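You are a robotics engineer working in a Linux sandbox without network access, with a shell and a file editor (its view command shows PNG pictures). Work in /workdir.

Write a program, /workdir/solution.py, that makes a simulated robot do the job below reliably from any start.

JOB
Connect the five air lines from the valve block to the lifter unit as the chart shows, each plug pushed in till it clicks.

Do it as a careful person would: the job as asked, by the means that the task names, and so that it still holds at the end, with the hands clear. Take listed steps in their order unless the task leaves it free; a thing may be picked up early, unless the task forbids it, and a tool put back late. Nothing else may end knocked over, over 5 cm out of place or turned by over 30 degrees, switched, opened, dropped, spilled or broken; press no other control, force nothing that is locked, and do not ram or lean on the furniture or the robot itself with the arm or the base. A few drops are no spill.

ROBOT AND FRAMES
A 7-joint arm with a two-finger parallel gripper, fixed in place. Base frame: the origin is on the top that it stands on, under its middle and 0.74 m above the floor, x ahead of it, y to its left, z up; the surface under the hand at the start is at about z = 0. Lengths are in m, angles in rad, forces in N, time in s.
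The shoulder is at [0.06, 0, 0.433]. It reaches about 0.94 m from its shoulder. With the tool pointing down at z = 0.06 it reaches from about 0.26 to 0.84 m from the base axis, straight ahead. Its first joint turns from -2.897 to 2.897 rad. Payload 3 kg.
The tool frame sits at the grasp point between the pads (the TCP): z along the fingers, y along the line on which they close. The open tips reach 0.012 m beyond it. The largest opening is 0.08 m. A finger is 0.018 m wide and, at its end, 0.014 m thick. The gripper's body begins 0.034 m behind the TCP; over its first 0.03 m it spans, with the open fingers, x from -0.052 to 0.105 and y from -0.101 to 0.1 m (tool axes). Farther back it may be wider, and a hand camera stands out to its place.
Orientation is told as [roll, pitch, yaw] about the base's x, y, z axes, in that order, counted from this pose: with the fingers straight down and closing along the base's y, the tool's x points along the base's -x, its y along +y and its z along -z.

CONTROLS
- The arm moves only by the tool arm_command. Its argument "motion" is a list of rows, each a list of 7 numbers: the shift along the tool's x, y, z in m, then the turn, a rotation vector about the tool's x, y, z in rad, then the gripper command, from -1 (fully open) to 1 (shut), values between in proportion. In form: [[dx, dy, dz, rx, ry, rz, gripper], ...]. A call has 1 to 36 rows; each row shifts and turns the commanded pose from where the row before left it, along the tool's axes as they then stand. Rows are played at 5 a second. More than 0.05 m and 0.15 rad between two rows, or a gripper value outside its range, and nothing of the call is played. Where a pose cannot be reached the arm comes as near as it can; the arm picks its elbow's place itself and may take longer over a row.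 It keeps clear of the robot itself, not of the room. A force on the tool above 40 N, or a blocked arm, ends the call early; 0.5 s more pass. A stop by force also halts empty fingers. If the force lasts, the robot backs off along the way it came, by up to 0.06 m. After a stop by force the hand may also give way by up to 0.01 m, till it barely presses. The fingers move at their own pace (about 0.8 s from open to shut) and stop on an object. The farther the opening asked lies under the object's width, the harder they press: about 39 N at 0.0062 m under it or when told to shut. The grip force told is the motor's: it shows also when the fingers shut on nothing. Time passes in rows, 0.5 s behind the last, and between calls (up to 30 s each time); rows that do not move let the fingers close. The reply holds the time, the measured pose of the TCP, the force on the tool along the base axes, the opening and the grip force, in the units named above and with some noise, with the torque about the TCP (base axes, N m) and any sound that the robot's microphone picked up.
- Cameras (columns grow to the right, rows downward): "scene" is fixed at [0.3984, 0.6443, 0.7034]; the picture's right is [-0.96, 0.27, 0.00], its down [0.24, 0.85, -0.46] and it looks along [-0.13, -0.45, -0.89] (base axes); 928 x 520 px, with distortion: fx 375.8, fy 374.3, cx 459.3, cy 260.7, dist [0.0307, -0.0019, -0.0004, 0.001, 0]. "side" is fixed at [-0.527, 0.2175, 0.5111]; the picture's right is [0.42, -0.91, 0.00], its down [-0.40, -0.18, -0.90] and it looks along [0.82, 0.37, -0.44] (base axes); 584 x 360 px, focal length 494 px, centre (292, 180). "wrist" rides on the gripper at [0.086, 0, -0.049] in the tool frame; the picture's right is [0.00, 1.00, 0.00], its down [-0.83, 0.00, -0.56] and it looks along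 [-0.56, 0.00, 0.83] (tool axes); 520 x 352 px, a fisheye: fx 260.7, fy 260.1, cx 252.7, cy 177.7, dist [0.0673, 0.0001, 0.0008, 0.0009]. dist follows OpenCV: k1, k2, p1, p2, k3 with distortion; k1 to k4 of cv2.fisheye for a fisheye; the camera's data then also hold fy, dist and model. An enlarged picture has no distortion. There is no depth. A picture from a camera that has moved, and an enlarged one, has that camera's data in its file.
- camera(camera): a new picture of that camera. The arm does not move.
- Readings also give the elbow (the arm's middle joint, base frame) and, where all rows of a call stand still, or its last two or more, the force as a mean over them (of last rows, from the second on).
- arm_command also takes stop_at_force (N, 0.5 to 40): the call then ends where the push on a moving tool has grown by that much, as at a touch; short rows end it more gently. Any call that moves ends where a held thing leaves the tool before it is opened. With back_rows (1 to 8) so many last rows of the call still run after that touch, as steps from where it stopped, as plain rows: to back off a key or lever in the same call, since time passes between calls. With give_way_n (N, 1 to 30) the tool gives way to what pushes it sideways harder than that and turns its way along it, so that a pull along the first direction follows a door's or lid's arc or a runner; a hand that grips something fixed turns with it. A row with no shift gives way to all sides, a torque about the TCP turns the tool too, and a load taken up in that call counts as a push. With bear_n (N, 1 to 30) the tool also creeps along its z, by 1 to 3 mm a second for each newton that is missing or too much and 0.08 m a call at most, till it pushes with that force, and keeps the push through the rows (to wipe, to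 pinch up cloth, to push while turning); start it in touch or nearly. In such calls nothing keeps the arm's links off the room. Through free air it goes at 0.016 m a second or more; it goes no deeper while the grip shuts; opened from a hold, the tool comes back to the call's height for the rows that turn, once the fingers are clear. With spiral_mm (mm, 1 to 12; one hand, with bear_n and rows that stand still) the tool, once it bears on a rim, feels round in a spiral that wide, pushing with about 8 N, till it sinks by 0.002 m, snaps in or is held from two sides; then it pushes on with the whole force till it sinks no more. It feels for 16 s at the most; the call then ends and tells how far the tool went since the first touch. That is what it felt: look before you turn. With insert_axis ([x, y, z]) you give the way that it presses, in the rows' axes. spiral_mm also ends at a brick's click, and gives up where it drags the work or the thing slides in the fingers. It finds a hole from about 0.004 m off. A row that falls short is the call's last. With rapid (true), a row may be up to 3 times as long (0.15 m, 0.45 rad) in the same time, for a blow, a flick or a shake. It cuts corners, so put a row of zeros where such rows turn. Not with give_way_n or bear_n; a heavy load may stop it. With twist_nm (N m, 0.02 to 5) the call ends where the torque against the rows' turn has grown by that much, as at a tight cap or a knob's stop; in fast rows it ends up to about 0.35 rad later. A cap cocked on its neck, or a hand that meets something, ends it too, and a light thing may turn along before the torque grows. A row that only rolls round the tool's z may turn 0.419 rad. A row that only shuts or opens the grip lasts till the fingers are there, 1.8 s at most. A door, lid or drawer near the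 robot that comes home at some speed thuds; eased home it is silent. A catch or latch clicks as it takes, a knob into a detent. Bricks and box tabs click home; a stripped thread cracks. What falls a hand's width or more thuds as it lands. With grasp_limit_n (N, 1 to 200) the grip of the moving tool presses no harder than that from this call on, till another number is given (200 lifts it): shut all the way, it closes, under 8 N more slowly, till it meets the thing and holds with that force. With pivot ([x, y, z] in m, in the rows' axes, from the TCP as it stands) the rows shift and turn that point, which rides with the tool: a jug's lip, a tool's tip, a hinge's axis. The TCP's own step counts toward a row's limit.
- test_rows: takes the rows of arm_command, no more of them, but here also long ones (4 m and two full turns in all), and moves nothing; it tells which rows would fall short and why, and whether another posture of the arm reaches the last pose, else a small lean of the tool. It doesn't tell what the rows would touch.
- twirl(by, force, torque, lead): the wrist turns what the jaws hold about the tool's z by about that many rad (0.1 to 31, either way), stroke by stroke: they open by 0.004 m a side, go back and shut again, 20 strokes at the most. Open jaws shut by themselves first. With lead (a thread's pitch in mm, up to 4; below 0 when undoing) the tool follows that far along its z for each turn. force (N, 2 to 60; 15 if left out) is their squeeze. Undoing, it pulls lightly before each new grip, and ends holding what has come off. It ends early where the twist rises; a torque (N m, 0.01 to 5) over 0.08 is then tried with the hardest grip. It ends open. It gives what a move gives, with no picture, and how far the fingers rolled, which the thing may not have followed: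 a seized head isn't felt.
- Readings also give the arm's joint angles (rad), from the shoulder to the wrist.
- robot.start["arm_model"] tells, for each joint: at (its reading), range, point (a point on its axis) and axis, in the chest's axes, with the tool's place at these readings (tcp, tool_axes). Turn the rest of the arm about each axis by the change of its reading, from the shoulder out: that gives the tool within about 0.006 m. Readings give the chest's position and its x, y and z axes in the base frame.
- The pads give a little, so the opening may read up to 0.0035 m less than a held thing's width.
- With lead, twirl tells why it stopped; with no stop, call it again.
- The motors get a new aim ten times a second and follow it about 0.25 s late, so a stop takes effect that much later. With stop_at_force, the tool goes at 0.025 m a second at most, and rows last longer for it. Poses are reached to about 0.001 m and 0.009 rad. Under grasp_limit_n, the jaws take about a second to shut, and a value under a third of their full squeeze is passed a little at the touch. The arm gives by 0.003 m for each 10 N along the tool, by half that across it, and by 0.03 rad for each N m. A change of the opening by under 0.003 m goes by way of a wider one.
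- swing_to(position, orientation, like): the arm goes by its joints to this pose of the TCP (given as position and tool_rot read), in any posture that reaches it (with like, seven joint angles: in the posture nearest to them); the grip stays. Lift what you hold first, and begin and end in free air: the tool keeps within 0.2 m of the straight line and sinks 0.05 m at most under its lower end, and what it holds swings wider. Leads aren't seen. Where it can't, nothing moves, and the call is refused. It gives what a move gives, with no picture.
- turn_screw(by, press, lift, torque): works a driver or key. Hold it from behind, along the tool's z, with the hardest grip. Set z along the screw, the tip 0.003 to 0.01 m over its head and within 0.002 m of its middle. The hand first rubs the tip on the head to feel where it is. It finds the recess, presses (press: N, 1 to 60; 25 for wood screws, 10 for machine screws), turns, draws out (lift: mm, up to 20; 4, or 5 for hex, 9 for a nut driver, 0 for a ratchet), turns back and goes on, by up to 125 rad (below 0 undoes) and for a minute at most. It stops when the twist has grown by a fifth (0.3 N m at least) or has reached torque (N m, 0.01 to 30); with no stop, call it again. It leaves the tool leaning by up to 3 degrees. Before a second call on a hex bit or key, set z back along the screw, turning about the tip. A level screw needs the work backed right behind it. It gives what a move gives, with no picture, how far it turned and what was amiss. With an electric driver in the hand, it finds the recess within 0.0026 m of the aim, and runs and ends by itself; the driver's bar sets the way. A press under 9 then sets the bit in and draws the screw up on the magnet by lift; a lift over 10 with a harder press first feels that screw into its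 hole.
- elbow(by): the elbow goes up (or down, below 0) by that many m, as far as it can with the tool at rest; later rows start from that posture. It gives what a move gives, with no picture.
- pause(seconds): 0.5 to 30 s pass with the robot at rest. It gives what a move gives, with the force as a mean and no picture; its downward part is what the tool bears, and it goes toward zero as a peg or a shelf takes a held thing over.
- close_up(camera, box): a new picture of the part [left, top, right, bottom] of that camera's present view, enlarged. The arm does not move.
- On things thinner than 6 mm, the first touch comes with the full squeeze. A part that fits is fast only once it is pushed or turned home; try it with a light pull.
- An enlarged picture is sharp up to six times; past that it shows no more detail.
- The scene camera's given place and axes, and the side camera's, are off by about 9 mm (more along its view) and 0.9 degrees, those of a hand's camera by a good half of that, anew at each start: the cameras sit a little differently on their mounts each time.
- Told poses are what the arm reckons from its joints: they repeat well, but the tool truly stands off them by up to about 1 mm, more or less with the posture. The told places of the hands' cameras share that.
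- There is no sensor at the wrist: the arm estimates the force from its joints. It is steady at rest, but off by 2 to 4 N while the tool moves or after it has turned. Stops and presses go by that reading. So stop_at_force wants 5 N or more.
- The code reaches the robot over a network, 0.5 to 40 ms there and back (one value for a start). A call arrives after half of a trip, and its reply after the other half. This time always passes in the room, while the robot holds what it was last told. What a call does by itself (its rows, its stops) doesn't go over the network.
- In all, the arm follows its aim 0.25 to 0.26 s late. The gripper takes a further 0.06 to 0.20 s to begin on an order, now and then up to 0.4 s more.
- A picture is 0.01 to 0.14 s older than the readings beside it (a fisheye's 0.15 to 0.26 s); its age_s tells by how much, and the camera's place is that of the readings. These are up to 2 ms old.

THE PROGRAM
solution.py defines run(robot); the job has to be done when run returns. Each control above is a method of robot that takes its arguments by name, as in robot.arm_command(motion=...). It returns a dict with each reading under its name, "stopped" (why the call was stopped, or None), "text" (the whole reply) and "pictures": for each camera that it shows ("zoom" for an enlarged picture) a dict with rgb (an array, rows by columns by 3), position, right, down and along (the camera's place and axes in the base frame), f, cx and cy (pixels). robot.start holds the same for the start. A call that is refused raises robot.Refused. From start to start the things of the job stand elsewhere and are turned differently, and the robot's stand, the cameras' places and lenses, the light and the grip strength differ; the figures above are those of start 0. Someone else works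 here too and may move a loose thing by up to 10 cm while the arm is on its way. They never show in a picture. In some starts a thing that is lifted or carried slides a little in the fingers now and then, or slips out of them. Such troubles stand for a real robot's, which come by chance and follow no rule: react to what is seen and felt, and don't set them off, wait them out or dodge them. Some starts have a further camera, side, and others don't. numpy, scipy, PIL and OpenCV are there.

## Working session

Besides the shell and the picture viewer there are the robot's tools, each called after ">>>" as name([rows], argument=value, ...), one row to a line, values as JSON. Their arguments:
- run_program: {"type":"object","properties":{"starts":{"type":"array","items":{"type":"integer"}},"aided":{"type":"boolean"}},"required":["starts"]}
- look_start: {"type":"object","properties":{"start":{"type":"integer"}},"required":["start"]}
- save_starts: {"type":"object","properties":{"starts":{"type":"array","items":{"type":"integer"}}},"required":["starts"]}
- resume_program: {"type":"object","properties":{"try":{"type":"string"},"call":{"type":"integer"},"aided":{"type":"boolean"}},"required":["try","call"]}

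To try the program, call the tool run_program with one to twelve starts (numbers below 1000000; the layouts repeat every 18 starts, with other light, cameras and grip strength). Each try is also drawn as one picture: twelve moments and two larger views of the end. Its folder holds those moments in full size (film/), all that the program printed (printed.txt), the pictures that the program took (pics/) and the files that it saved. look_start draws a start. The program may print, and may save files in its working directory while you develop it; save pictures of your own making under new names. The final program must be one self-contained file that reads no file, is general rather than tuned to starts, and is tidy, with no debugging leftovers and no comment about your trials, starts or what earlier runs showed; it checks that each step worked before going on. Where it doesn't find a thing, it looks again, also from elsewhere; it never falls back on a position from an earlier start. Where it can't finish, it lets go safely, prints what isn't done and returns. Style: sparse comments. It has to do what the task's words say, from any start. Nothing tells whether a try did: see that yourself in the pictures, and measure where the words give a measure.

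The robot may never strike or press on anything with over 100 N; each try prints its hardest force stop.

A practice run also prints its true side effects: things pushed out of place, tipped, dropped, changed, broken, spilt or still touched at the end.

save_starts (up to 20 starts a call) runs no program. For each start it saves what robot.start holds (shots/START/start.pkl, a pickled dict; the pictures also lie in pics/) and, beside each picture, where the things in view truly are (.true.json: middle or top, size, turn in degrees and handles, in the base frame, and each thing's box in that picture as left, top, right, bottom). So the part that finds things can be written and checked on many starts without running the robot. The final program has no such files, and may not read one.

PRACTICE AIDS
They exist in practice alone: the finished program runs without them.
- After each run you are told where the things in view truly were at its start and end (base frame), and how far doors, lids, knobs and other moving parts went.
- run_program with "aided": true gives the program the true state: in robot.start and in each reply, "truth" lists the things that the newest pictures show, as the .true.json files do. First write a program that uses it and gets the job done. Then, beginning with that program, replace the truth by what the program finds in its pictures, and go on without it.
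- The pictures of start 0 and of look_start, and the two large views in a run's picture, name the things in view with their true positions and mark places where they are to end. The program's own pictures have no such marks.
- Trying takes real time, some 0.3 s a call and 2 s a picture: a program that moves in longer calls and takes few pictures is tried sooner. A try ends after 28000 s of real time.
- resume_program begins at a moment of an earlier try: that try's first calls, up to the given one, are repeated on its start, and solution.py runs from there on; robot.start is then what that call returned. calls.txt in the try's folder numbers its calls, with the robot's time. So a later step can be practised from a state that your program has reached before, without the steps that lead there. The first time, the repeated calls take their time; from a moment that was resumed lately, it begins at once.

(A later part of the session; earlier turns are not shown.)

>>> run_program(starts=[1801,1802,1804,1805,1807,1808,1810,1811,1812,1813,1816,1817])

```text
start 1801: the program ran to its end; ended at 526 s after 318 calls; force stops 0; side effects: none; picture: runs/022_start1801/film.png
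truly, at the start (base frame, m): red air line middle [0.497, 0.32, 0.003]; red plug middle [0.569, 0.224, 0.008], turned -157.0 degrees; red plug middle [0.514, 0.201, 0.008], turned -157.0 degrees; blue air line middle [0.37, 0.282, 0.004]; blue plug middle [0.364, 0.157, 0.008], turned 146.0 degrees; blue plug middle [0.315, 0.191, 0.008], turned 146.0 degrees; yellow air line middle [0.729, 0.313, 0.004]; yellow plug middle [0.814, 0.23, 0.008], turned -149.0 degrees; yellow plug middle [0.763, 0.199, 0.008], turned -149.0 degrees; black air line middle [0.388, 0.349, 0.003]; black plug middle [0.453, 0.248, 0.008], turned -162.0 degrees; black plug middle [0.396, 0.229, 0.008], turned -162.0 degrees; green air line middle [0.671, 0.334, 0.004]; green plug middle [0.707, 0.219, 0.008], turned -179.0 degrees; green plug middle [0.647, 0.218, 0.008], turned -178.0 degrees
truly, at the end (base frame, m): red air line middle [0.609, 0.193, 0.02]; red plug middle [0.765, 0.114, 0.042], turned -180.0 degrees; red plug middle [0.455, 0.114, 0.042], turned 180.0 degrees; blue air line middle [0.593, 0.21, 0.026]; blue plug middle [0.725, 0.114, 0.042], turned -179.0 degrees; blue plug middle [0.495, 0.114, 0.042], turned -180.0 degrees; yellow air line middle [0.53, 0.192, 0.021]; yellow plug middle [0.685, 0.114, 0.042], turned -180.0 degrees; yellow plug middle [0.375, 0.114, 0.042], turned 180.0 degrees; black air line middle [0.491, 0.193, 0.033]; black plug middle [0.645, 0.114, 0.042], turned -180.0 degrees; black plug middle [0.335, 0.114, 0.042], turned 0.0 degrees; green air line middle [0.51, 0.22, 0.02]; green plug middle [0.415, 0.114, 0.042], turned 0.0 degrees; green plug middle [0.605, 0.114, 0.042], turned 0.0 degrees; air line chart middle [0.456, -0.137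, 0.133], turned -175.0 degrees
All five air lines are connected.

start 1802: the program ran to its end; ended at 632 s after 338 calls; force stops 0; side effects: none; picture: runs/022_start1802/film.png
truly, at the start (base frame, m): red air line middle [0.434, 0.334, 0.004]; red plug middle [0.521, 0.253, 0.007], turned -151.0 degrees; red plug middle [0.47, 0.218, 0.007], turned -149.0 degrees; blue air line middle [0.321, 0.43, 0.003]; blue plug middle [0.339, 0.312, 0.008], turned 175.0 degrees; blue plug middle [0.28, 0.318, 0.008], turned 174.0 degrees; yellow air line middle [0.735, 0.315, 0.003]; yellow plug middle [0.731, 0.196, 0.008], turned 164.0 degrees; yellow plug middle [0.674, 0.212, 0.008], turned 164.0 degrees; black air line middle [0.391, 0.359, 0.004]; black plug middle [0.414, 0.242, 0.008], turned 179.0 degrees; black plug middle [0.355, 0.245, 0.008], turned 179.0 degrees; green air line middle [0.585, 0.325, 0.003]; green plug middle [0.629, 0.213, 0.008], turned -173.0 degrees; green plug middle [0.569, 0.206, 0.008], turned -173.0 degrees; air line chart middle [0.469, -0.063, 0.133], turned -177.0 degrees
truly, at the end (base frame, m): red air line middle [0.56, 0.243, 0.02]; red plug middle [0.715, 0.164, 0.042], turned -179.0 degrees; red plug middle [0.405, 0.164, 0.042], turned 179.0 degrees; blue air line middle [0.557, 0.264, 0.021]; blue plug middle [0.675, 0.164, 0.042], turned -179.0 degrees; blue plug middle [0.445, 0.164, 0.042], turned -180.0 degrees; yellow air line middle [0.479, 0.245, 0.027]; yellow plug middle [0.635, 0.164, 0.042], turned -179.0 degrees; yellow plug middle [0.325, 0.164, 0.042], turned -180.0 degrees; black air line middle [0.44, 0.24, 0.022]; black plug middle [0.595, 0.164, 0.042], turned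 -179.0 degrees; black plug middle [0.285, 0.164, 0.042], turned 0.0 degrees; green air line middle [0.459, 0.269, 0.018]; green plug middle [0.554, 0.164, 0.042], turned -178.0 degrees; green plug middle [0.365, 0.164, 0.042], turned -180.0 degrees; air line chart middle [0.469, -0.063, 0.133], turned -177.0 degrees
All five air lines are connected.

start 1804: the program ran to its end; ended at 536 s after 317 calls; force stops 0; side effects: none; picture: runs/022_start1804/film.png
truly, at the start (base frame, m): red air line middle [0.124, 0.569, 0.005]; red plug middle [0.232, 0.511, 0.007], turned -132.0 degrees; red plug middle [0.188, 0.471, 0.007], turned -131.0 degrees; blue air line middle [-0.096, 0.449, 0.003]; blue plug middle [0.024, 0.451, 0.008], turned -104.0 degrees; blue plug middle [0.01, 0.393, 0.008], turned -104.0 degrees; yellow air line middle [0.243, 0.72, 0.006]; yellow plug middle [0.358, 0.696, 0.007], turned -114.0 degrees; yellow plug middle [0.335, 0.641, 0.007], turned -123.0 degrees; black air line middle [0.086, 0.498, 0.004]; black plug middle [0.176, 0.426, 0.007], turned -144.0 degrees; black plug middle [0.136, 0.386, 0.008], turned -142.0 degrees; green air line middle [0.246, 0.7, 0.003]; green plug middle [0.301, 0.587, 0.008], turned -167.0 degrees; green plug middle [0.237, 0.586, 0.008], turned -163.0 degrees; air line chart middle [0.464, 0.286, 0.133], turned -139.0 degrees
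truly, at the end (base frame, m): red air line middle [0.259, 0.531, 0.019]; red plug middle [0.425, 0.586, 0.042], turned -135.0 degrees; red plug middle [0.206, 0.367, 0.042], turned -136.0 degrees; blue air line middle [0.242, 0.546, 0.021]; blue plug middle [0.396, 0.558, 0.042], turned -135.0 degrees; blue plug middle [0.234, 0.395, 0.042], turned -135.0 degrees; yellow air line middle [0.205, 0.475, 0.024]; yellow plug middle [0.149, 0.311, 0.042], turned -135.0 degrees; yellow plug middle [0.368, 0.53, 0.042], turned 46.0 degrees; black air line middle [0.178, 0.448, 0.021]; black plug middle [0.121, 0.282, 0.042], turned 45.0 degrees; black plug middle [0.34, 0.501, 0.042], turned 45.0 degrees; green air line middle [0.17, 0.48, 0.019]; green plug middle [0.312, 0.473, 0.042], turned -135.0 degrees; green plug middle [0.177, 0.339, 0.042], turned -135.0 degrees; air line chart middle [0.464, 0.286, 0.133], turned -139.0 degrees
All five air lines are connected.

start 1805: the program ran to its end; ended at 538 s after 310 calls; force stops 0; side effects: none; picture: runs/022_start1805/film.png
truly, at the start (base frame, m): red air line middle [0.511, 0.347, 0.003]; red plug middle [0.57, 0.242, 0.008], turned -165.0 degrees; red plug middle [0.512, 0.227, 0.008], turned -165.0 degrees; blue air line middle [0.343, 0.258, 0.003]; blue plug middle [0.375, 0.143, 0.008], turned -179.0 degrees; blue plug middle [0.315, 0.142, 0.008], turned -179.0 degrees; yellow air line middle [0.722, 0.277, 0.003]; yellow plug middle [0.808, 0.194, 0.008], turned -148.0 degrees; yellow plug middle [0.757, 0.163, 0.008], turned -148.0 degrees; black air line middle [0.418, 0.318, 0.003]; black plug middle [0.451, 0.203, 0.008], turned -179.0 degrees; black plug middle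 [0.391, 0.202, 0.008], turned -179.0 degrees; green air line middle [0.617, 0.34, 0.003]; green plug middle [0.68, 0.238, 0.008], turned -163.0 degrees; green plug middle [0.623, 0.221, 0.008], turned -163.0 degrees; air line chart middle [0.449, -0.135, 0.133], turned -173.0 degrees
truly, at the end (base frame, m): red air line middle [0.608, 0.194, 0.023]; red plug middle [0.765, 0.114, 0.042], turned -180.0 degrees; red plug middle [0.455, 0.114, 0.042], turned 180.0 degrees; blue air line middle [0.608, 0.214, 0.021]; blue plug middle [0.725, 0.114, 0.042], turned -179.0 degrees; blue plug middle [0.495, 0.114, 0.042], turned -180.0 degrees; yellow air line middle [0.529, 0.192, 0.023]; yellow plug middle [0.685, 0.114, 0.042], turned -180.0 degrees; yellow plug middle [0.375, 0.114, 0.042], turned -180.0 degrees; black air line middle [0.489, 0.194, 0.025]; black plug middle [0.645, 0.114, 0.042], turned -179.0 degrees; black plug middle [0.335, 0.114, 0.042], turned -180.0 degrees; green air line middle [0.512, 0.217, 0.016]; green plug middle [0.605, 0.114, 0.042], turned -180.0 degrees; green plug middle [0.415, 0.114, 0.042], turned 180.0 degrees; air line chart middle [0.449, -0.135, 0.133], turned -173.0 degrees
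All five air lines are connected.

start 1807: the program ran to its end; ended at 461 s after 267 calls; force stops 0; side effects: none; picture: runs/022_start1807/film.png
truly, at the start (base frame, m): red air line middle [0.436, 0.312, 0.003]; red plug middle [0.52, 0.225, 0.008], turned -150.0 degrees; red plug middle [0.468, 0.196, 0.008], turned -150.0 degrees; blue air line middle [0.315, 0.294, 0.003]; blue plug middle [0.323, 0.169, 0.008], turned 156.0 degrees; blue plug middle [0.268, 0.193, 0.008], turned 156.0 degrees; yellow air line middle [0.769, 0.212, 0.003]; yellow plug middle [0.837, 0.113, 0.008], turned -160.0 degrees; yellow plug middle [0.781, 0.093, 0.008], turned -160.0 degrees; black air line middle [0.382, 0.366, 0.004]; black plug middle [0.411, 0.25, 0.007], turned -179.0 degrees; black plug middle [0.353, 0.25, 0.008], turned 180.0 degrees; green air line middle [0.57, 0.335, 0.003]; green plug middle [0.651, 0.246, 0.008], turned -153.0 degrees; green plug middle [0.597, 0.218, 0.008], turned -153.0 degrees
truly, at the end (base frame, m): red air line middle [0.558, 0.196, 0.028]; red plug middle [0.715, 0.114, 0.043], turned -179.0 degrees; red plug middle [0.405, 0.114, 0.042], turned 180.0 degrees; blue air line middle [0.551, 0.212, 0.02]; blue plug middle [0.675, 0.114, 0.042], turned -179.0 degrees; blue plug middle [0.445, 0.114, 0.042], turned -180.0 degrees; yellow air line middle [0.48, 0.194, 0.025]; yellow plug middle [0.635, 0.114, 0.042], turned -180.0 degrees; yellow plug middle [0.325, 0.114, 0.042], turned 180.0 degrees; black air line middle [0.441, 0.194, 0.024]; black plug middle [0.595, 0.114, 0.042], turned -179.0 degrees; black plug middle [0.285, 0.114, 0.042], turned 180.0 degrees; green air line middle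 [0.457, 0.218, 0.016]; green plug middle [0.555, 0.114, 0.042], turned -180.0 degrees; green plug middle [0.365, 0.114, 0.042], turned 180.0 degrees; air line chart middle [0.471, -0.129, 0.133], turned 180.0 degrees
All five air lines are connected.

start 1808: the program ran to its end; ended at 510 s after 302 calls; force stops 0; side effects: none; picture: runs/022_start1808/film.png
truly, at the start (base frame, m): red air line middle [0.562, 0.394, 0.003]; red plug middle [0.57, 0.274, 0.008], turned 170.0 degrees; red plug middle [0.512, 0.285, 0.008], turned 170.0 degrees; blue air line middle [0.357, 0.428, 0.003]; blue plug middle [0.392, 0.313, 0.008], turned -177.0 degrees; blue plug middle [0.333, 0.31, 0.008], turned -177.0 degrees; yellow air line middle [0.785, 0.322, 0.004]; yellow plug middle [0.848, 0.221, 0.008], turned -161.0 degrees; yellow plug middle [0.792, 0.201, 0.007], turned -170.0 degrees; black air line middle [0.48, 0.296, 0.003]; black plug middle [0.566, 0.206, 0.008], turned -177.0 degrees; black plug middle [0.506, 0.203, 0.008], turned -177.0 degrees; green air line middle [0.701, 0.378, 0.005]; green plug middle [0.685, 0.263, 0.007], turned 155.0 degrees; green plug middle [0.629, 0.28, 0.007], turned 162.0 degrees; air line chart middle [0.467, -0.073, 0.133], turned 176.0 degrees
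truly, at the end (base frame, m): red air line middle [0.611, 0.238, 0.024]; red plug middle [0.455, 0.164, 0.042], turned -180.0 degrees; red plug middle [0.765, 0.164, 0.042], turned 26.0 degrees; blue air line middle [0.607, 0.264, 0.021]; blue plug middle [0.725, 0.164, 0.042], turned 180.0 degrees; blue plug middle [0.495, 0.164, 0.042], turned 180.0 degrees; yellow air line middle [0.531, 0.245, 0.028]; yellow plug middle [0.685, 0.164, 0.042], turned -180.0 degrees; yellow plug middle [0.375, 0.164, 0.042], turned 180.0 degrees; black air line middle [0.483, 0.237, 0.022]; black plug middle [0.645, 0.164, 0.042], turned -179.0 degrees; black plug middle [0.335, 0.164, 0.042], turned -180.0 degrees; green air line middle [0.513, 0.269, 0.019]; green plug middle [0.605, 0.164, 0.042], turned 180.0 degrees; green plug middle [0.415, 0.164, 0.042], turned 180.0 degrees; air line chart middle [0.467, -0.073, 0.133], turned 176.0 degrees
All five air lines are connected.

start 1810: the program ran to its end; ended at 1356 s after 804 calls; force stops 3, the hardest at 54 N; side effects: none; picture: runs/022_start1810/film.png
truly, at the start (base frame, m): red air line middle [0.095, 0.648, 0.003]; red plug middle [0.212, 0.622, 0.008], turned -116.0 degrees; red plug middle [0.186, 0.569, 0.008], turned -117.0 degrees; blue air line middle [-0.04, 0.386, 0.003]; blue plug middle [0.063, 0.333, 0.008], turned -131.0 degrees; blue plug middle [0.032, 0.288, 0.008], turned -132.0 degrees; yellow air line middle [0.275, 0.725, 0.003]; yellow plug middle [0.383, 0.674, 0.008], turned -130.0 degrees; yellow plug middle [0.344, 0.628, 0.008], turned -130.0 degrees; black air line middle [0.047, 0.494, 0.005]; black plug middle [0.15, 0.451, 0.007], turned 73.0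 degrees; black plug middle [0.101, 0.393, 0.008], turned 25.0 degrees; green air line middle [0.21, 0.634, 0.003]; green plug middle [0.306, 0.585, 0.008], turned -116.0 degrees; green plug middle [0.28, 0.531, 0.008], turned -116.0 degrees; air line chart middle [0.491, 0.332, 0.133], turned -142.0 degrees
truly, at the end (base frame, m): red air line middle [0.257, 0.533, 0.021]; red plug middle [0.424, 0.586, 0.042], turned -133.0 degrees; red plug middle [0.206, 0.367, 0.042], turned -136.0 degrees; blue air line middle [0.228, 0.529, 0.029]; blue plug middle [0.231, 0.399, 0.041], turned -127.0 degrees; blue plug middle [0.175, 0.478, 0.009], turned -31.0 degrees; yellow air line middle [0.202, 0.475, 0.021]; yellow plug middle [0.368, 0.53, 0.042], turned -134.0 degrees; yellow plug middle [0.149, 0.311, 0.042], turned -136.0 degrees; black air line middle [0.174, 0.447, 0.021]; black plug middle [0.121, 0.282, 0.042], turned 44.0 degrees; black plug middle [0.34, 0.501, 0.042], turned 46.0 degrees; green air line middle [0.17, 0.472, 0.032]; green plug middle [0.312, 0.473, 0.042], turned 44.0 degrees; green plug middle [0.177, 0.339, 0.043], turned -121.0 degrees; air line chart middle [0.491, 0.332, 0.133], turned -142.0 degrees
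Stopped: too many steps have gone wrong.
Not connected: blue.

start 1811: the program ran to its end; ended at 435 s after 256 calls; force stops 0; side effects: none; picture: runs/022_start1811/film.png
truly, at the start (base frame, m): red air line middle [0.468, 0.392, 0.004]; red plug middle [0.528, 0.308, 0.008], turned -172.0 degrees; red plug middle [0.471, 0.257, 0.007], turned -166.0 degrees; blue air line middle [0.343, 0.474, 0.003]; blue plug middle [0.309, 0.36, 0.008], turned 149.0 degrees; blue plug middle [0.257, 0.391, 0.008], turned 149.0 degrees; yellow air line middle [0.683, 0.443, 0.004]; yellow plug middle [0.737, 0.336, 0.008], turned -168.0 degrees; yellow plug middle [0.677, 0.324, 0.008], turned -167.0 degrees; black air line middle [0.445, 0.446, 0.003]; black plug middle [0.497, 0.338, 0.008], turned -163.0 degrees; black plug middle [0.439, 0.327, 0.008], turned -170.0 degrees; green air line middle [0.626, 0.388, 0.004]; green plug middle [0.631, 0.269, 0.008], turned 167.0 degrees; green plug middle [0.572, 0.281, 0.008], turned 167.0 degrees; air line chart middle [0.567, -0.008, 0.133], turned -178.0 degrees
truly, at the end (base frame, m): red air line middle [0.559, 0.294, 0.02]; red plug middle [0.715, 0.214, 0.042], turned -178.0 degrees; red plug middle [0.405, 0.214, 0.042], turned 179.0 degrees; blue air line middle [0.557, 0.314, 0.021]; blue plug middle [0.675, 0.214, 0.042], turned -179.0 degrees; blue plug middle [0.445, 0.214, 0.042], turned -180.0 degrees; yellow air line middle [0.479, 0.295, 0.027]; yellow plug middle [0.635, 0.214, 0.042], turned -180.0 degrees; yellow plug middle [0.325, 0.214, 0.042], turned 180.0 degrees; black air line middle [0.44, 0.292, 0.022]; black plug middle [0.595, 0.214, 0.042], turned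 -179.0 degrees; black plug middle [0.285, 0.214, 0.042], turned -180.0 degrees; green air line middle [0.457, 0.319, 0.019]; green plug middle [0.555, 0.214, 0.042], turned -179.0 degrees; green plug middle [0.365, 0.214, 0.043], turned -180.0 degrees; air line chart middle [0.567, -0.008, 0.133], turned -178.0 degrees
All five air lines are connected.

start 1812: the program ran to its end; ended at 463 s after 273 calls; force stops 1, the hardest at 40 N; side effects: none; picture: runs/022_start1812/film.png
truly, at the start (base frame, m): red air line middle [0.362, 0.369, 0.003]; red plug middle [0.477, 0.334, 0.008], turned -121.0 degrees; red plug middle [0.446, 0.283, 0.008], turned -121.0 degrees; blue air line middle [0.252, 0.36, 0.005]; blue plug middle [0.344, 0.284, 0.008], turned -144.0 degrees; blue plug middle [0.297, 0.248, 0.007], turned -147.0 degrees; yellow air line middle [0.59, 0.566, 0.003]; yellow plug middle [0.647, 0.46, 0.008], turned -166.0 degrees; yellow plug middle [0.589, 0.446, 0.008], turned -166.0 degrees; black air line middle [0.297, 0.277, 0.003]; black plug middle [0.394, 0.206, 0.008], turned -141.0 degrees; black plug middle [0.347, 0.169, 0.008], turned -141.0 degrees; green air line middle [0.478, 0.505, 0.003]; green plug middle [0.547, 0.408, 0.008], turned -159.0 degrees; green plug middle [0.491, 0.386, 0.008], turned -159.0 degrees
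truly, at the end (base frame, m): red air line middle [0.508, 0.348, 0.026]; red plug middle [0.672, 0.41, 0.042], turned 45.0 degrees; red plug middle [0.453, 0.19, 0.042], turned -135.0 degrees; blue air line middle [0.487, 0.367, 0.027]; blue plug middle [0.481, 0.219, 0.042], turned 45.0 degrees; blue plug middle [0.644, 0.381, 0.042], turned 44.0 degrees; yellow air line middle [0.449, 0.3, 0.028]; yellow plug middle [0.616, 0.353, 0.042], turned -136.0 degrees; yellow plug middle [0.396, 0.134, 0.042], turned -135.0 degrees; black air line middle [0.422, 0.271, 0.022]; black plug middle [0.587, 0.325, 0.042], turned -135.0 degrees; black plug middle [0.368, 0.105, 0.042], turned -135.0 degrees; green air line middle [0.419, 0.304, 0.018]; green plug middle [0.559, 0.296, 0.042], turned -135.0 degrees; green plug middle [0.425, 0.162, 0.042], turned -135.0 degrees; air line chart middle [0.574, 0.023, 0.133], turned -136.0 degrees
All five air lines are connected.

start 1813: the program ran to its end; ended at 486 s after 307 calls; force stops 1, the hardest at 40 N; side effects: none; picture: runs/022_start1813/film.png
truly, at the start (base frame, m): red air line middle [0.361, 0.473, 0.003]; red plug middle [0.474, 0.434, 0.008], turned -124.0 degrees; red plug middle [0.441, 0.384, 0.008], turned -124.0 degrees; blue air line middle [0.206, 0.21, 0.003]; blue plug middle [0.318, 0.168, 0.008], turned -124.0 degrees; blue plug middle [0.284, 0.119, 0.008], turned -124.0 degrees; yellow air line middle [0.555, 0.514, 0.003]; yellow plug middle [0.675, 0.509, 0.008], turned -107.0 degrees; yellow plug middle [0.658, 0.452, 0.008], turned -107.0 degrees; black air line middle [0.4, 0.349, 0.003]; black plug middle [0.48, 0.255, 0.008], turned -164.0 degrees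; black plug middle [0.422, 0.238, 0.008], turned -164.0 degrees; green air line middle [0.444, 0.422, 0.006]; green plug middle [0.542, 0.354, 0.008], turned -141.0 degrees; green plug middle [0.495, 0.316, 0.008], turned -141.0 degrees
truly, at the end (base frame, m): red air line middle [0.508, 0.355, 0.025]; red plug middle [0.453, 0.19, 0.042], turned -135.0 degrees; red plug middle [0.672, 0.409, 0.042], turned 45.0 degrees; blue air line middle [0.498, 0.373, 0.024]; blue plug middle [0.481, 0.219, 0.042], turned -135.0 degrees; blue plug middle [0.644, 0.381, 0.042], turned 45.0 degrees; yellow air line middle [0.449, 0.3, 0.027]; yellow plug middle [0.616, 0.353, 0.042], turned -135.0 degrees; yellow plug middle [0.397, 0.134, 0.042], turned -135.0 degrees; black air line middle [0.422, 0.27, 0.02]; black plug middle [0.588, 0.325, 0.042], turned -135.0 degrees; black plug middle [0.368, 0.105, 0.042], turned -135.0 degrees; green air line middle [0.418, 0.302, 0.018]; green plug middle [0.559, 0.296, 0.042], turned -135.0 degrees; green plug middle [0.425, 0.162, 0.042], turned -135.0 degrees; air line chart middle [0.761, 0.147, 0.133], turned -130.0 degrees
All five air lines are connected.

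start 1816: the program ran to its end; ended at 447 s after 281 calls; force stops 0; side effects: none; picture: runs/022_start1816/film.png
truly, at the start (base frame, m): red air line middle [0.553, 0.324, 0.003]; red plug middle [0.592, 0.211, 0.008], turned -175.0 degrees; red plug middle [0.533, 0.206, 0.008], turned -175.0 degrees; blue air line middle [0.372, 0.354, 0.003]; blue plug middle [0.394, 0.236, 0.008], turned 176.0 degrees; blue plug middle [0.335, 0.24, 0.008], turned 176.0 degrees; yellow air line middle [0.732, 0.298, 0.003]; yellow plug middle [0.781, 0.188, 0.008], turned -171.0 degrees; yellow plug middle [0.721, 0.178, 0.008], turned -171.0 degrees; black air line middle [0.482, 0.225, 0.003]; black plug middle [0.489, 0.106, 0.008], turned 169.0 degrees; black plug middle [0.43, 0.117, 0.008], turned 169.0 degrees; green air line middle [0.655, 0.221, 0.003]; green plug middle [0.681, 0.104, 0.008], turned 178.0 degrees; green plug middle [0.621, 0.106, 0.008], turned 178.0 degrees; air line chart middle [0.517, -0.205, 0.133], turned 177.0 degrees
truly, at the end (base frame, m): red air line middle [0.611, 0.141, 0.027]; red plug middle [0.455, 0.065, 0.043], turned 180.0 degrees; red plug middle [0.765, 0.064, 0.042], turned 0.0 degrees; blue air line middle [0.607, 0.164, 0.021]; blue plug middle [0.725, 0.064, 0.042], turned -180.0 degrees; blue plug middle [0.495, 0.064, 0.042], turned 180.0 degrees; yellow air line middle [0.529, 0.145, 0.025]; yellow plug middle [0.685, 0.064, 0.042], turned -180.0 degrees; yellow plug middle [0.375, 0.064, 0.042], turned 180.0 degrees; black air line middle [0.491, 0.143, 0.02]; black plug middle [0.645, 0.064, 0.042], turned -180.0 degrees; black plug middle [0.335, 0.064, 0.042], turned 179.0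 degrees; green air line middle [0.511, 0.169, 0.018]; green plug middle [0.605, 0.064, 0.042], turned -180.0 degrees; green plug middle [0.415, 0.064, 0.042], turned 180.0 degrees; air line chart middle [0.517, -0.205, 0.133], turned 177.0 degrees
All five air lines are connected.

start 1817: the program ran to its end; ended at 623 s after 407 calls; force stops 0; side effects: none; picture: runs/022_start1817/film.png
truly, at the start (base frame, m): red air line middle [0.609, 0.451, 0.003]; red plug middle [0.583, 0.334, 0.008], turned 153.0 degrees; red plug middle [0.53, 0.361, 0.008], turned 153.0 degrees; blue air line middle [0.356, 0.497, 0.003]; blue plug middle [0.39, 0.382, 0.008], turned -178.0 degrees; blue plug middle [0.33, 0.381, 0.008], turned -178.0 degrees; yellow air line middle [0.79, 0.255, 0.003]; yellow plug middle [0.882, 0.179, 0.008], turned -144.0 degrees; yellow plug middle [0.834, 0.143, 0.008], turned -148.0 degrees; black air line middle [0.412, 0.379, 0.003]; black plug middle [0.491, 0.289, 0.008], turned -153.0 degrees; black plug middle [0.438, 0.262, 0.008], turned -153.0 degrees; green air line middle [0.734, 0.393, 0.003]; green plug middle [0.775, 0.28, 0.008], turned -175.0 degrees; green plug middle [0.715, 0.275, 0.008], turned -175.0 degrees; air line chart middle [0.639, -0.031, 0.133], turned 179.0 degrees
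truly, at the end (base frame, m): red air line middle [0.609, 0.293, 0.022]; red plug middle [0.765, 0.214, 0.042], turned -179.0 degrees; red plug middle [0.455, 0.214, 0.042], turned 180.0 degrees; blue air line middle [0.611, 0.314, 0.02]; blue plug middle [0.725, 0.214, 0.042], turned -180.0 degrees; blue plug middle [0.495, 0.214, 0.042], turned -180.0 degrees; yellow air line middle [0.53, 0.29, 0.035]; yellow plug middle [0.375, 0.214, 0.042], turned -179.0 degrees; yellow plug middle [0.685, 0.214, 0.042], turned 1.0 degrees; black air line middle [0.489, 0.293, 0.022]; black plug middle [0.645, 0.214, 0.042], turned -180.0 degrees; black plug middle [0.335, 0.214, 0.043], turned 180.0 degrees; green air line middle [0.516, 0.316, 0.024]; green plug middle [0.415, 0.214, 0.042], turned -179.0 degrees; green plug middle [0.605, 0.214, 0.042], turned 1.0 degrees; air line chart middle [0.639, -0.031, 0.133], turned 179.0 degrees
All five air lines are connected.
```

```bash
cd /workdir && python dev/s.py 22 | sed 's/[0-9]*:[a-z][a-z][a-z][A-E1-5] ok /. /g; s/real s.*//; s/\*\*//g; s/\[[0-9]*:the tool went[^]]*\][^]]*\]//g'
```

```text
== 1801 <rbykg> . . <ygbk> . M M M . M M M 119:greC B(plug) ~gre^ . . 175:bluA [184:heard: thud] ok 198:blu2 [206:heard: thud |  10: the held thing left the tool] 206:blue it slipped out of the fingers . 230:blaE B(plug) ~bla 246:blaE [254: 9: the held thing left the tool] 254:black it slipped out of the fingers . 282:bla4 B(plug) ~bla^ . END 526s 
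== 1802 <rkgyb> . . <gybk> 61:greC B(line) ~gre <kgyb> 74:blaE  89:NO CLICK 91:black it sits badly in the fingers 99:blaE  112:NO CLICK  116:NO CLICK  120:NO CLICK 121:black it did not click . . . . 209:yelD B(plug) ~yel . 245:yel3 [253:heard: thud |  10: the held thing left the tool] 253:yellow it slipped out of the fingers 258:yel3 B(plug) ~yel^ . . . END 632s 
== 1804 <rkygb> . . 61:blaE B(plug) ~bla^ 78:blaE B(line) ~bla^ 92:blaE 108:black it sits badly in the fingers . . 161:yelD B(plug) ~yel^ 177:yelD B(plug) ~yel^ . . . . . . END 536s 
== 1805 <gbyrk> . <gbykr> . <rbky> 61:redB B(line) ~red <bkyr> 74:bluA B(plug) ~blu <yrbk> . 111:yel3 B(plug) ~yel^ 128:yel3 B(plug) ~yel^ . . M M . . . . 274:bla4 B(plug) ~bla^ . END 538s 
== 1807 <gbykr> . . . <bkry> . . . 143:redB B(line) ~red <yr> 156:yelD B(reached) ~yel . 190:yel3 B(plug) ~yel^ . . . END 461s 
== 1808 <kgryb> . . <gyrb> . 82:gre5 B(plug) ~gre^ . <ryb> 117:redB B(line) ~red^ 131:redB B(plug) ~red^ . . 189:yelD B(reached) ~yel . 223:yel3 232:yellow it sits badly in the fingers . . . END 510s 
== 1810 <kyrgb> . . <gyrb> 71:greC B(line) ~gre <yrgb> . 105:yel3 B(plug) ~gre . . . 179:greC 190:green it sits badly in the fingers 198:greC 209:green it sits badly in the fingers 217:greC 229:green it sits badly in the fingers 237:greC 250:green it sits badly in the fingers 258:greC 269:green it sits badly in the fingers <bg> 277:bluA 291:blue it sits badly in the fingers . 320:blu2 329:blue it sits badly in the fingers 337:blu2 B(reached) ~blu 350:blu2 359:blue it sits badly in the fingers 367:blu2 376:blue it sits badly in the fingers 384:blu2 393:blue it sits badly in the fingers 401:blu2 410:blue it sits badly in the fingers 418:blu2 [426:heard: thud |  13: the held thing left the tool] 426:blue it slipped out of the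 fingers 431:blu2 B(reached) B(reached) ~blu [437: 1: F passed its limit at 40 N ] [442:heard: pop, thud, thud |  8: F passed its limit at 54 N ] 445:blu2 B(reac ...  neither its plug nor its tube can b END 1356s 
== 1811 <rkgyb> . 42:red1 B(plug) ~red^ . . . 118:greC B(line) ~gre . . . . . . END 435s 
== 1812 <rkgyb> . . . <kybg> 82:bla4 B(plug) ~bla [90: 1: F passed its limit at 40 N ] . <bgy> 118:bluA B(plug) ~blu^ <gby> . 155:gre5 B(plug) ~gre^ . . . . . END 464s 
== 1813 <kygrb> . 42:bla4 B(plug) ~bla 57:bla4 B(plug) ~bla^ . <gyrb> 92:greC B(plug) ~gre^ [105:heard: thud] . 129:gre5 [135: 1: F passed its limit at 40 N ] ok . . 189:redB B(plug) ~red^ M 209:redB B(plug) ~red^ . . 266:bluA B(reached) ok . END 486s 
== 1816 <kgyrb> . . 62:greC B(plug) ~gre . 98:gre5 B(plug) ~gre^ . . . 173:redB B(line) ~red 187:redB [194: 8: the held thing left the tool] 194:red it slipped out of the fingers . . . . END 447s 
== 1817 M <rbkgy> . M . M . M 102:blu2 111:blue it sits badly in the fingers M 123:blu2 [131:heard: thud |  10: the held thing left the tool] 131:blue it slipped out of the fingers M 140:blu2 B(plug) ~blu M . M M M 186:blaE 197:black it sits badly in the fingers M M M . M M M . M M M 272:greC B(plug) ok M . M 322:yelD B(reached) ~yel 335:yelD B(plug) ~yel . 371:yel3 B(plug) ~yel^ . END 623s 
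```

```bash
cd /workdir && wc -l src/*.py && cat src/70_job.py
```

```text
  159 src/00_head.py
  229 src/10_view.py
  102 src/20_ports.py
  124 src/25_chart.py
   68 src/30_grip.py
  372 src/40_plan.py
  107 src/50_arm.py
   73 src/60_survey.py
  327 src/70_job.py
 1561 total
# ---------------------------------------------------------------- the job

class Job:
    def __init__(self, robot):
        self.arm = Arm(robot)
        self.bench = self.layout = None
        self.tries, self.setbacks = Counter(), Counter()
        self.missed = []  # places where taking a tube did not work

    def survey(self):
        blocks, names = find_blocks(self.arm, find_lines(self.arm))
        self.bench = Bench(blocks, names, find_chart(self.arm, between(*blocks)))

    def overview(self):
        """Look for the loose plugs, from one place after another until all of them are seen."""
        arm, bench, frame = self.arm, self.bench, self.bench.frame
        layouts = []
        looks = ((0, 0.17, 6, -9, 0.55), (-0.06, 0.09, 6, -16, 0.5), (0.04, 0.13, 20, -12, 0.45))
        for u, v, turn, tilt, least in looks:
            arm.soar(lookout(frame, u, v, 0.34, turn, tilt))
            table = TableMap([arm.view(box) for box in HALVES], frame.point(0, 0.2), 0.5, 0.0013, bench.blocks)
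            if bench.edge is None:
                bench.find_edge(table)
            layouts.append(Layout(bench, table, least))
            for p in layouts[-1].plugs: log("  plug", p.colour, frame.local(p.at)[:2], np.degrees(wrap(p.heading + np.pi - frame.heading)), p.score, len(p.tube))
            if len(layouts[-1].plugs) + len(bench.seated) == len(bench.ports):
                break
            log("MISSING plugs")
        self.layout = max(layouts, key=lambda layout: sum(plug.score for plug in layout.plugs))
        self.layout.choose_order(self.setbacks)
        return self.layout

    def look_down_on(self, point, heading):
        """A fine map round a point, from straight above it."""
        pose = turned_within(Pose(at_height(point, 0.18), heading, np.radians(-15)), 80, 320)
        self.arm.travel(kept_out(pose.shifted(-0.067 * level(pose.heading)), 0.42), opening=OPENING)
        view = self.arm.view_of([point + 0.06 * level(angle) for angle in range(6)])
        return TableMap([view], point, 0.09, 0.0008, self.bench.blocks)

    def take(self, pose, opening, widths):
        """Lower the open fingers and shut them on something of such a width."""
        arm = self.arm
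        if not arm.go(pose.lifted(0.11), pose.shifted(0.022 * UP), step=0.03, opening=opening):
            raise Failed("the hand does not get above it")
        free = arm.force()[2]
        arm.go(*(pose.shifted(z * UP) for z in (0.002, 0.001, 0.0005, 0)), step=0.005, stop_at_force=14)
        height = arm.tool()[0][2]
        if height > pose.at[2] + 0.0055:
            raise Failed("the fingers do not get down beside it")
        if arm.force()[2] > free + 3:
            arm.go(pose.lifted(max(height, pose.at[2]) + 0.0004))
        if not arm.go(arm.pose, opening=0.0, rest=2):
            arm.go(arm.pose.shifted(0.0005 * UP), rest=3)
        log("took", arm.reading["width"], (arm.tool()[0][2] - pose.at[2]) * 1000, arm.force()[2] - free, arm.reading["joint angles"][2])
        if not widths[0] < arm.reading["width"] < widths[1]:
            raise Failed("the fingers did not shut on it")

    def let_go(self):
        arm = self.arm
        if arm.opening == 0:
            arm.go(arm.pose, opening=arm.reading["width"] + 0.009, rest=2)
        if arm.pose.at[2] < LOW:
            arm.go(arm.pose.lifted(LOW + 0.005), step=0.02)

    def guard(self, plug):
        """A limit on the force, where a plug has to be drawn out from under a connected line."""
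        return {"stop_at_force": 10} if self.layout.is_pinned(plug) else {}

    def shift_line(self, focus, most_cost):
        """Move the focus plug's line, or one that crowds it, by the tube; False if no move is worth it."""
        arm, bench = self.arm, self.bench
        clear = (move for move in self.layout.moves(focus, self.missed)
                 if move.cost < most_cost and min(bench.clearance(move.pose), bench.clearance(move.goal)) > 0.004)
        move = next((m for m in islice(clear, 20) if arm.reaches(m.pose.lifted(HIGH), m.pose, m.goal)), None)
        if move is None:
            return False
        log("shift", move.colour, move.cost, bench.frame.local(move.pose.at)[:2], (move.goal.at - move.pose.at) @ bench.frame.axes[:, :2], np.degrees([wrist_turn(move.pose), move.goal.heading - move.pose.heading, move.pose.tilt]).round(), move.lifted)
        self.missed.append(move.pose.at)
        near = self.look_down_on(move.pose.at, move.pose.heading)
        across, side = np.arange(-0.012, 0.0121, 0.0005), level(move.pose.heading + np.pi / 2)
        profile = near.read(cv2.blur(near.masks[move.colour], (5, 5)), move.pose.at + np.outer(across, side))
        if profile.max() < 0.5:
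            raise Failed("its tube has moved")
        pose = move.pose.shifted(across[np.argmax(profile - 15 * abs(across))] * side)
        self.take(pose, 0.012, (0.0008, 0.0055))
        goal = move.goal.shifted(0.004 * UP)
        if move.lifted:
            shake_out = [eased(pose.lifted(0.22), 60)] if self.layout.is_looped(move.colour) else []
            done = arm.go(pose.lifted(0.065), *shake_out, goal.lifted(0.065), goal.lifted(0.035), step=0.015)
            arm.go(arm.pose.lifted(goal.at[2]), step=0.005, stop_at_force=14)
        else:
            done = arm.go(pose.lifted(goal.at[2]), goal, step=0.012, **self.guard(focus))
        if not done:
            raise Failed("its tube is caught")
        self.missed.pop()
        self.let_go()
        return True

    def pick(self, plug, mate, port, patient):
        """Take a plug from behind. While patient, only where nothing else lies under the fingers."""
        arm, bench = self.arm, self.bench
        easiest = min(plug_grasps(bench, plug, port), key=lambda grasp: grasp[0], default=None)
        if easiest is None:
            raise Blocked("its plug cannot be reached")
        if patient and self.layout.is_pinned(plug):
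            raise Blocked("its plug lies under a connected line")
        near = self.look_down_on(plug.at, easiest[1].heading)
        seen = min(near.plugs(plug.colour, 0.45), key=lambda p: gap(p.at, plug.at), default=None)
        if seen is None or gap(seen.at, plug.at) > 0.012:
            if near.area(near.masks[plug.colour], plug.at, plug.heading, (-0.01, 0.01), (-0.005, 0.005)) > 150:
                raise Blocked("its plug cannot be made out")
            raise Failed("its plug has moved")
        neighbours = [other for other in self.layout.plugs if other is not plug]
        things, foreign = near.with_stems(near.lines, neighbours), near.others(plug.colour)
        along, across = np.moveaxis((near.points - seen.point(0)) @ Frame(seen.at, seen.heading).axes[:, 1::-1], -1, 0)
        own = (abs(across) < np.where(along > -0.003, 0.0095, 0.007)) & (abs(along - 0.01) < 0.03)
        things = np.where(own, foreign * (abs(across) < 0.006), things).astype(np.float32)
        grasps = []
        for cost, pose, opening in plug_grasps(bench, seen, port):
            reach = opening / 2 + FINGER + 0.0015
            clutter = near.area(things, pose.at, pose.heading, (-0.013, 0.011), (-reach, reach))
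            if clutter < (12 if patient else 250):
                grasps.append((cost + clutter / 6, pose, opening, clutter))
        grasps.sort(key=lambda grasp: grasp[0])
        grasp = next((g for g in grasps[:12] if arm.reaches(g[1].lifted(0.11), g[1], *way_up(g[1], mate)[:2])), None)
        if grasp is None:
            raise Blocked("another line lies against its plug")
        log("grasp", seen.score, plug_error(seen), "cost", grasp[0], np.degrees([wrist_turn(grasp[1]), grasp[1].roll]).round(), *grasp[2:])
        self.take(grasp[1], grasp[2], (0.0115, 0.0146 if patient else 0.0155))
        if near.crosses_stem(seen):
            log("BACK OUT")
            raised = arm.pose.shifted(0.0015 * UP)
            self.convey([raised, raised.shifted(-0.022 * level(seen.heading))], 0.006, 1)

    def roll_at(self, port, way):
        """How far the hand has to lean sideways at a port to keep clear of the robot itself; None if that won't do."""
        for spare, roll in product((0.012, 0.004), np.radians([0, 4, -4, 7, -7, 10, -10])):
            home = USUAL_GRIP.pose(port.point(COLLAR_END - spare) - 0.004 * UP, port.heading, roll)
            if self.arm.reaches(*way(port, roll), home):
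                return roll
        return None

    def convey(self, poses, step, rest, **guard):
        if not (self.arm.go(*poses, step=step, rest=rest, **guard) and self.arm.holds_plug()):
            raise Failed("it was stopped on its way" if self.arm.holds_plug() else "it slipped out of the fingers")

    def carry(self, mate, port):
        """Bring the held plug before its port, over all other lines; gives the hand's roll there."""
        arm = self.arm
        if self.bench.is_begun(port.colour):
            way = partial(way_across, arm.pose)
        else:
            way = partial(way_down, self.layout.landing(port.colour, ())[0])
            log("landing", self.bench.frame.local(self.layout.landing(port.colour, ())[0]), self.layout.landing(port.colour, ())[1])
            self.convey(way_up(arm.pose, mate), 0.03, 1, **self.guard(mate))
            self.convey(way(port, 0)[:1], 0.02, 5)
            log("top", np.round(arm.reading["joint angles"], 2))
        roll = self.roll_at(port, way)
        if roll is None and arm.pose.at[2] > 0.3:
            log("UNFOLD")
            arm.unfold(arm.pose)
            roll = self.roll_at(port, way)
        if roll is None:
            raise Failed("its port cannot be reached")
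        self.convey(way(port, roll), 0.022, 2)
        return roll

    def line_up(self, port, roll):
        """From the standoff, bring the held plug's tip just before the port; True if it gets there."""
        arm, block = self.arm, port.block
        view = arm.view([180, 192, 340, 352])
        grip = measure_grip(view, port.colour)
        seen = sight_port(view, block, port.index, 0.005)
        log("grip", ((grip.rear - USUAL_GRIP.rear) @ USUAL_GRIP.axes.T * 1000).round(1), np.degrees(grip.tilt - TILT), grip.fit, grip_error(grip, port.colour, arm), "port", seen and ((seen[0] - port.point()) @ block.axes * 1000).round(1), "roll", roll)
        home = grip.pose((seen[0] if seen else port.point()) + COLLAR_END * block.out, port.heading, roll)
        if grip.fit < 0.25 or abs(grip.tilt - TILT) > 0.2 or self.bench.clearance(home) < 0.001:
            raise Failed("it sits badly in the fingers")
        approach = (home.shifted((STEM_LENGTH + s) * block.out) for s in (0.01, 0.004))
        return arm.go(*approach, step=0.012)

    def press(self, port, force):
        """Push the held plug into the port; True if it clicks and withstands a light pull."""
        arm, out = self.arm, port.block.out
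        arm.go(arm.pose, rest=2, bear_n=force, spiral_mm=4, insert_axis=(-out @ arm.pose.axes).tolist())
        log("pushed", (port.block.local(arm.pose.at) * 1000).round(1), (arm.force() @ port.block.axes).round(1))
        if "snap" not in str(arm.reading.get("heard")):
            return False
        seat = arm.pose
        arm.go(seat.shifted(0.002 * out), rest=2)
        given = (arm.tool()[0] - seat.at) @ out
        log("given", given * 1000)
        arm.go(seat.shifted(0.001 * out))
        return given < 0.0016

    def insert(self, port, roll):
        arm = self.arm
        for force in PUSHES:
            if self.line_up(port, roll) and self.press(port, force):
                self.bench.seated.add(port)
                self.let_go()
                return
            log("NO CLICK")
            out = (port.standoff(roll).at - arm.pose.at) @ port.block.out
            arm.go(arm.pose.shifted(out * port.block.out), port.standoff(roll), step=0.006, rest=2)
            if not arm.holds_plug():
                break
        raise Failed("it did not click")

    def put_down(self, colour):
        """Lay a held plug on a free part of the table, and let go."""
        arm, bench, frame = self.arm, self.bench, self.bench.frame
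        if arm.holds_plug() and arm.pose.at[2] > 0.025:
            us, vs, swings = np.meshgrid(np.arange(-0.3, 0.31, 0.015), np.arange(0.1, 0.27, 0.015), (0, 0.5, 1))
            rears = flat(frame.origin) + (us * flat(frame.right) + vs * flat(frame.out)).ravel()
            ways = -np.exp(1j * (frame.heading + swings.ravel()))
            best = np.argmin(sum(self.layout.place_costs(colour, rears, ways)) + 15 * abs(rears - flat(arm.pose.at))
                             + 2000 * bench.stretch(colour, rears - 0.04 * ways, TUBE_LENGTH - 0.04))
            spot = unwound(USUAL_GRIP.pose(spatial(rears[best]) + 0.005 * UP, np.angle(-ways[best])))
            u, v, z = frame.local(arm.pose.at)
            back = arm.pose._replace(at=frame.point(u, max(v, 0.055), z))
            log("put down", frame.local(spot.at))
            arm.go(back, back.lifted(LOW), spot.lifted(LOW), spot.lifted(0.04), step=0.02)
            if arm.holds_plug():
                arm.go(arm.pose.lifted(spot.at[2]), step=0.005, stop_at_force=14)
        self.let_go()

    def inspect(self):
        """Look down on the blocks; how far the plug at each port stands out, or None where there is none."""
        arm, proud = self.arm, {}
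        offsets = np.arange(-0.004, 0.016, 0.0005)
        for block in self.bench.blocks:
            arm.travel(lookout(block, 0, -0.04, 0.19, 6, -15), opening=OPENING)
            view = arm.view_of([block.point(u, v, PORT_HEIGHT) for u in (-0.1, 0.1) for v in (0, 0.07)])
            table = TableMap([view], block.point(0, 0.03), 0.12, 0.0008, height=PORT_HEIGHT)
            for port in (port for port in self.bench.ports if port.block is block):
                places = port.point(COLLAR_END - BODY_LENGTH / 2) + np.outer(offsets, block.out)
                scores = table.plug_scores(port.colour, places, [block.heading + np.pi])[:, 0]
                proud[port] = offsets[scores.argmax()] if scores.max() > 0.25 else None
                log("  seat", port.name, port.colour, offsets[scores.argmax()] * 1000, scores.max())
        return proud

    def reseat(self, port, proud):
        """Push home a plug that hangs in its port."""
        pose = USUAL_GRIP.pose(port.point(COLLAR_END + proud) - 0.002 * UP, port.heading)
        self.arm.travel(pose.lifted(HIGH))
        self.take(pose._replace(roll=self.roll_at(port, lambda *_: ()) or 0.0), 0.025, (0.0115, 0.0155))
        if any(self.press(port, force) for force in PUSHES):
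            self.bench.seated.add(port)
        self.let_go()

    def check_ports(self):
        """Bring the record of seated plugs up to date."""
        bench, proud = self.bench, self.inspect()
        self.arm.heard = ""
        bench.seated = {port for port in bench.seated if proud[port] is not None and proud[port] < 0.004}
        for port in bench.ports:
            if port not in bench.seated and proud[port] is not None and self.setbacks[port] < 2:
                log("RESEAT", port.name, proud[port])
                self.setbacks[port] += 1
                with self.attempt(port.colour):
                    self.reseat(port, proud[port])

    @contextmanager
    def attempt(self, colour):
        try:
            yield
        except (Failed, self.arm.robot.Refused) as why:
            log("FAILED", colour, why)
            self.setbacks[colour] += 1
            self.put_down(colour)

    def advance(self, colour):
        """Connect one more plug of a line, or else shift what is in the way."""
        port = self.bench.open_ports(colour)[-1]
        tries = self.tries[port]
        self.tries[port] += 1
        ends = self.layout.ends(colour)[::-1 if tries % 3 == 2 else 1]
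        log("connect", colour, port.name)
        for patient, (plug, mate) in product((True, False), zip(ends, ends[::-1])):
            try:
                self.pick(plug, mate, port, patient)
            except Blocked as why:
                log("BLOCKED", why)
                if patient and tries % 4 < 3 and self.shift_line(plug, 3 * tries - 1):
                    return
            else:
                self.insert(port, self.carry(mate, port))
                return
        if not self.shift_line(ends[0], 30):
            raise Failed("neither its plug nor its tube can be reached")

    def connect_all(self):
        bench = self.bench
        for _ in range(45):
            if len(bench.seated) == len(bench.ports) or "pop" in self.arm.heard:
                self.check_ports()
                if len(bench.seated) == len(bench.ports):
                    return
            layout = self.overview()
            log("===== order", *layout.order)
            if layout.plugs:
                with self.attempt(layout.order[0]):
                    self.advance(layout.order[0])
            else:
                before = len(bench.seated)
                self.check_ports()
                if len(bench.seated) == before:
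                    raise Stuck("the remaining plugs are not in sight")
        raise Stuck("too many steps have gone wrong")

    def withdraw(self):
        self.let_go()
        if self.bench:
            self.arm.travel(lookout(self.bench.frame, 0, 0.15, 0.25, 17, 0))


def run(robot):
    job = Job(robot)
    try:
        job.survey()
        job.connect_all()
    except (Failed, Stuck, robot.Refused) as why:
        print(f"Stopped: {why}.")
    with suppress(Failed, Stuck, robot.Refused):
        job.withdraw()
    undone = [colour for colour in COLOURS if job.bench is None or job.bench.open_ports(colour)]
    print(f"Not connected: {', '.join(undone)}." if undone else "All five air lines are connected.")
```

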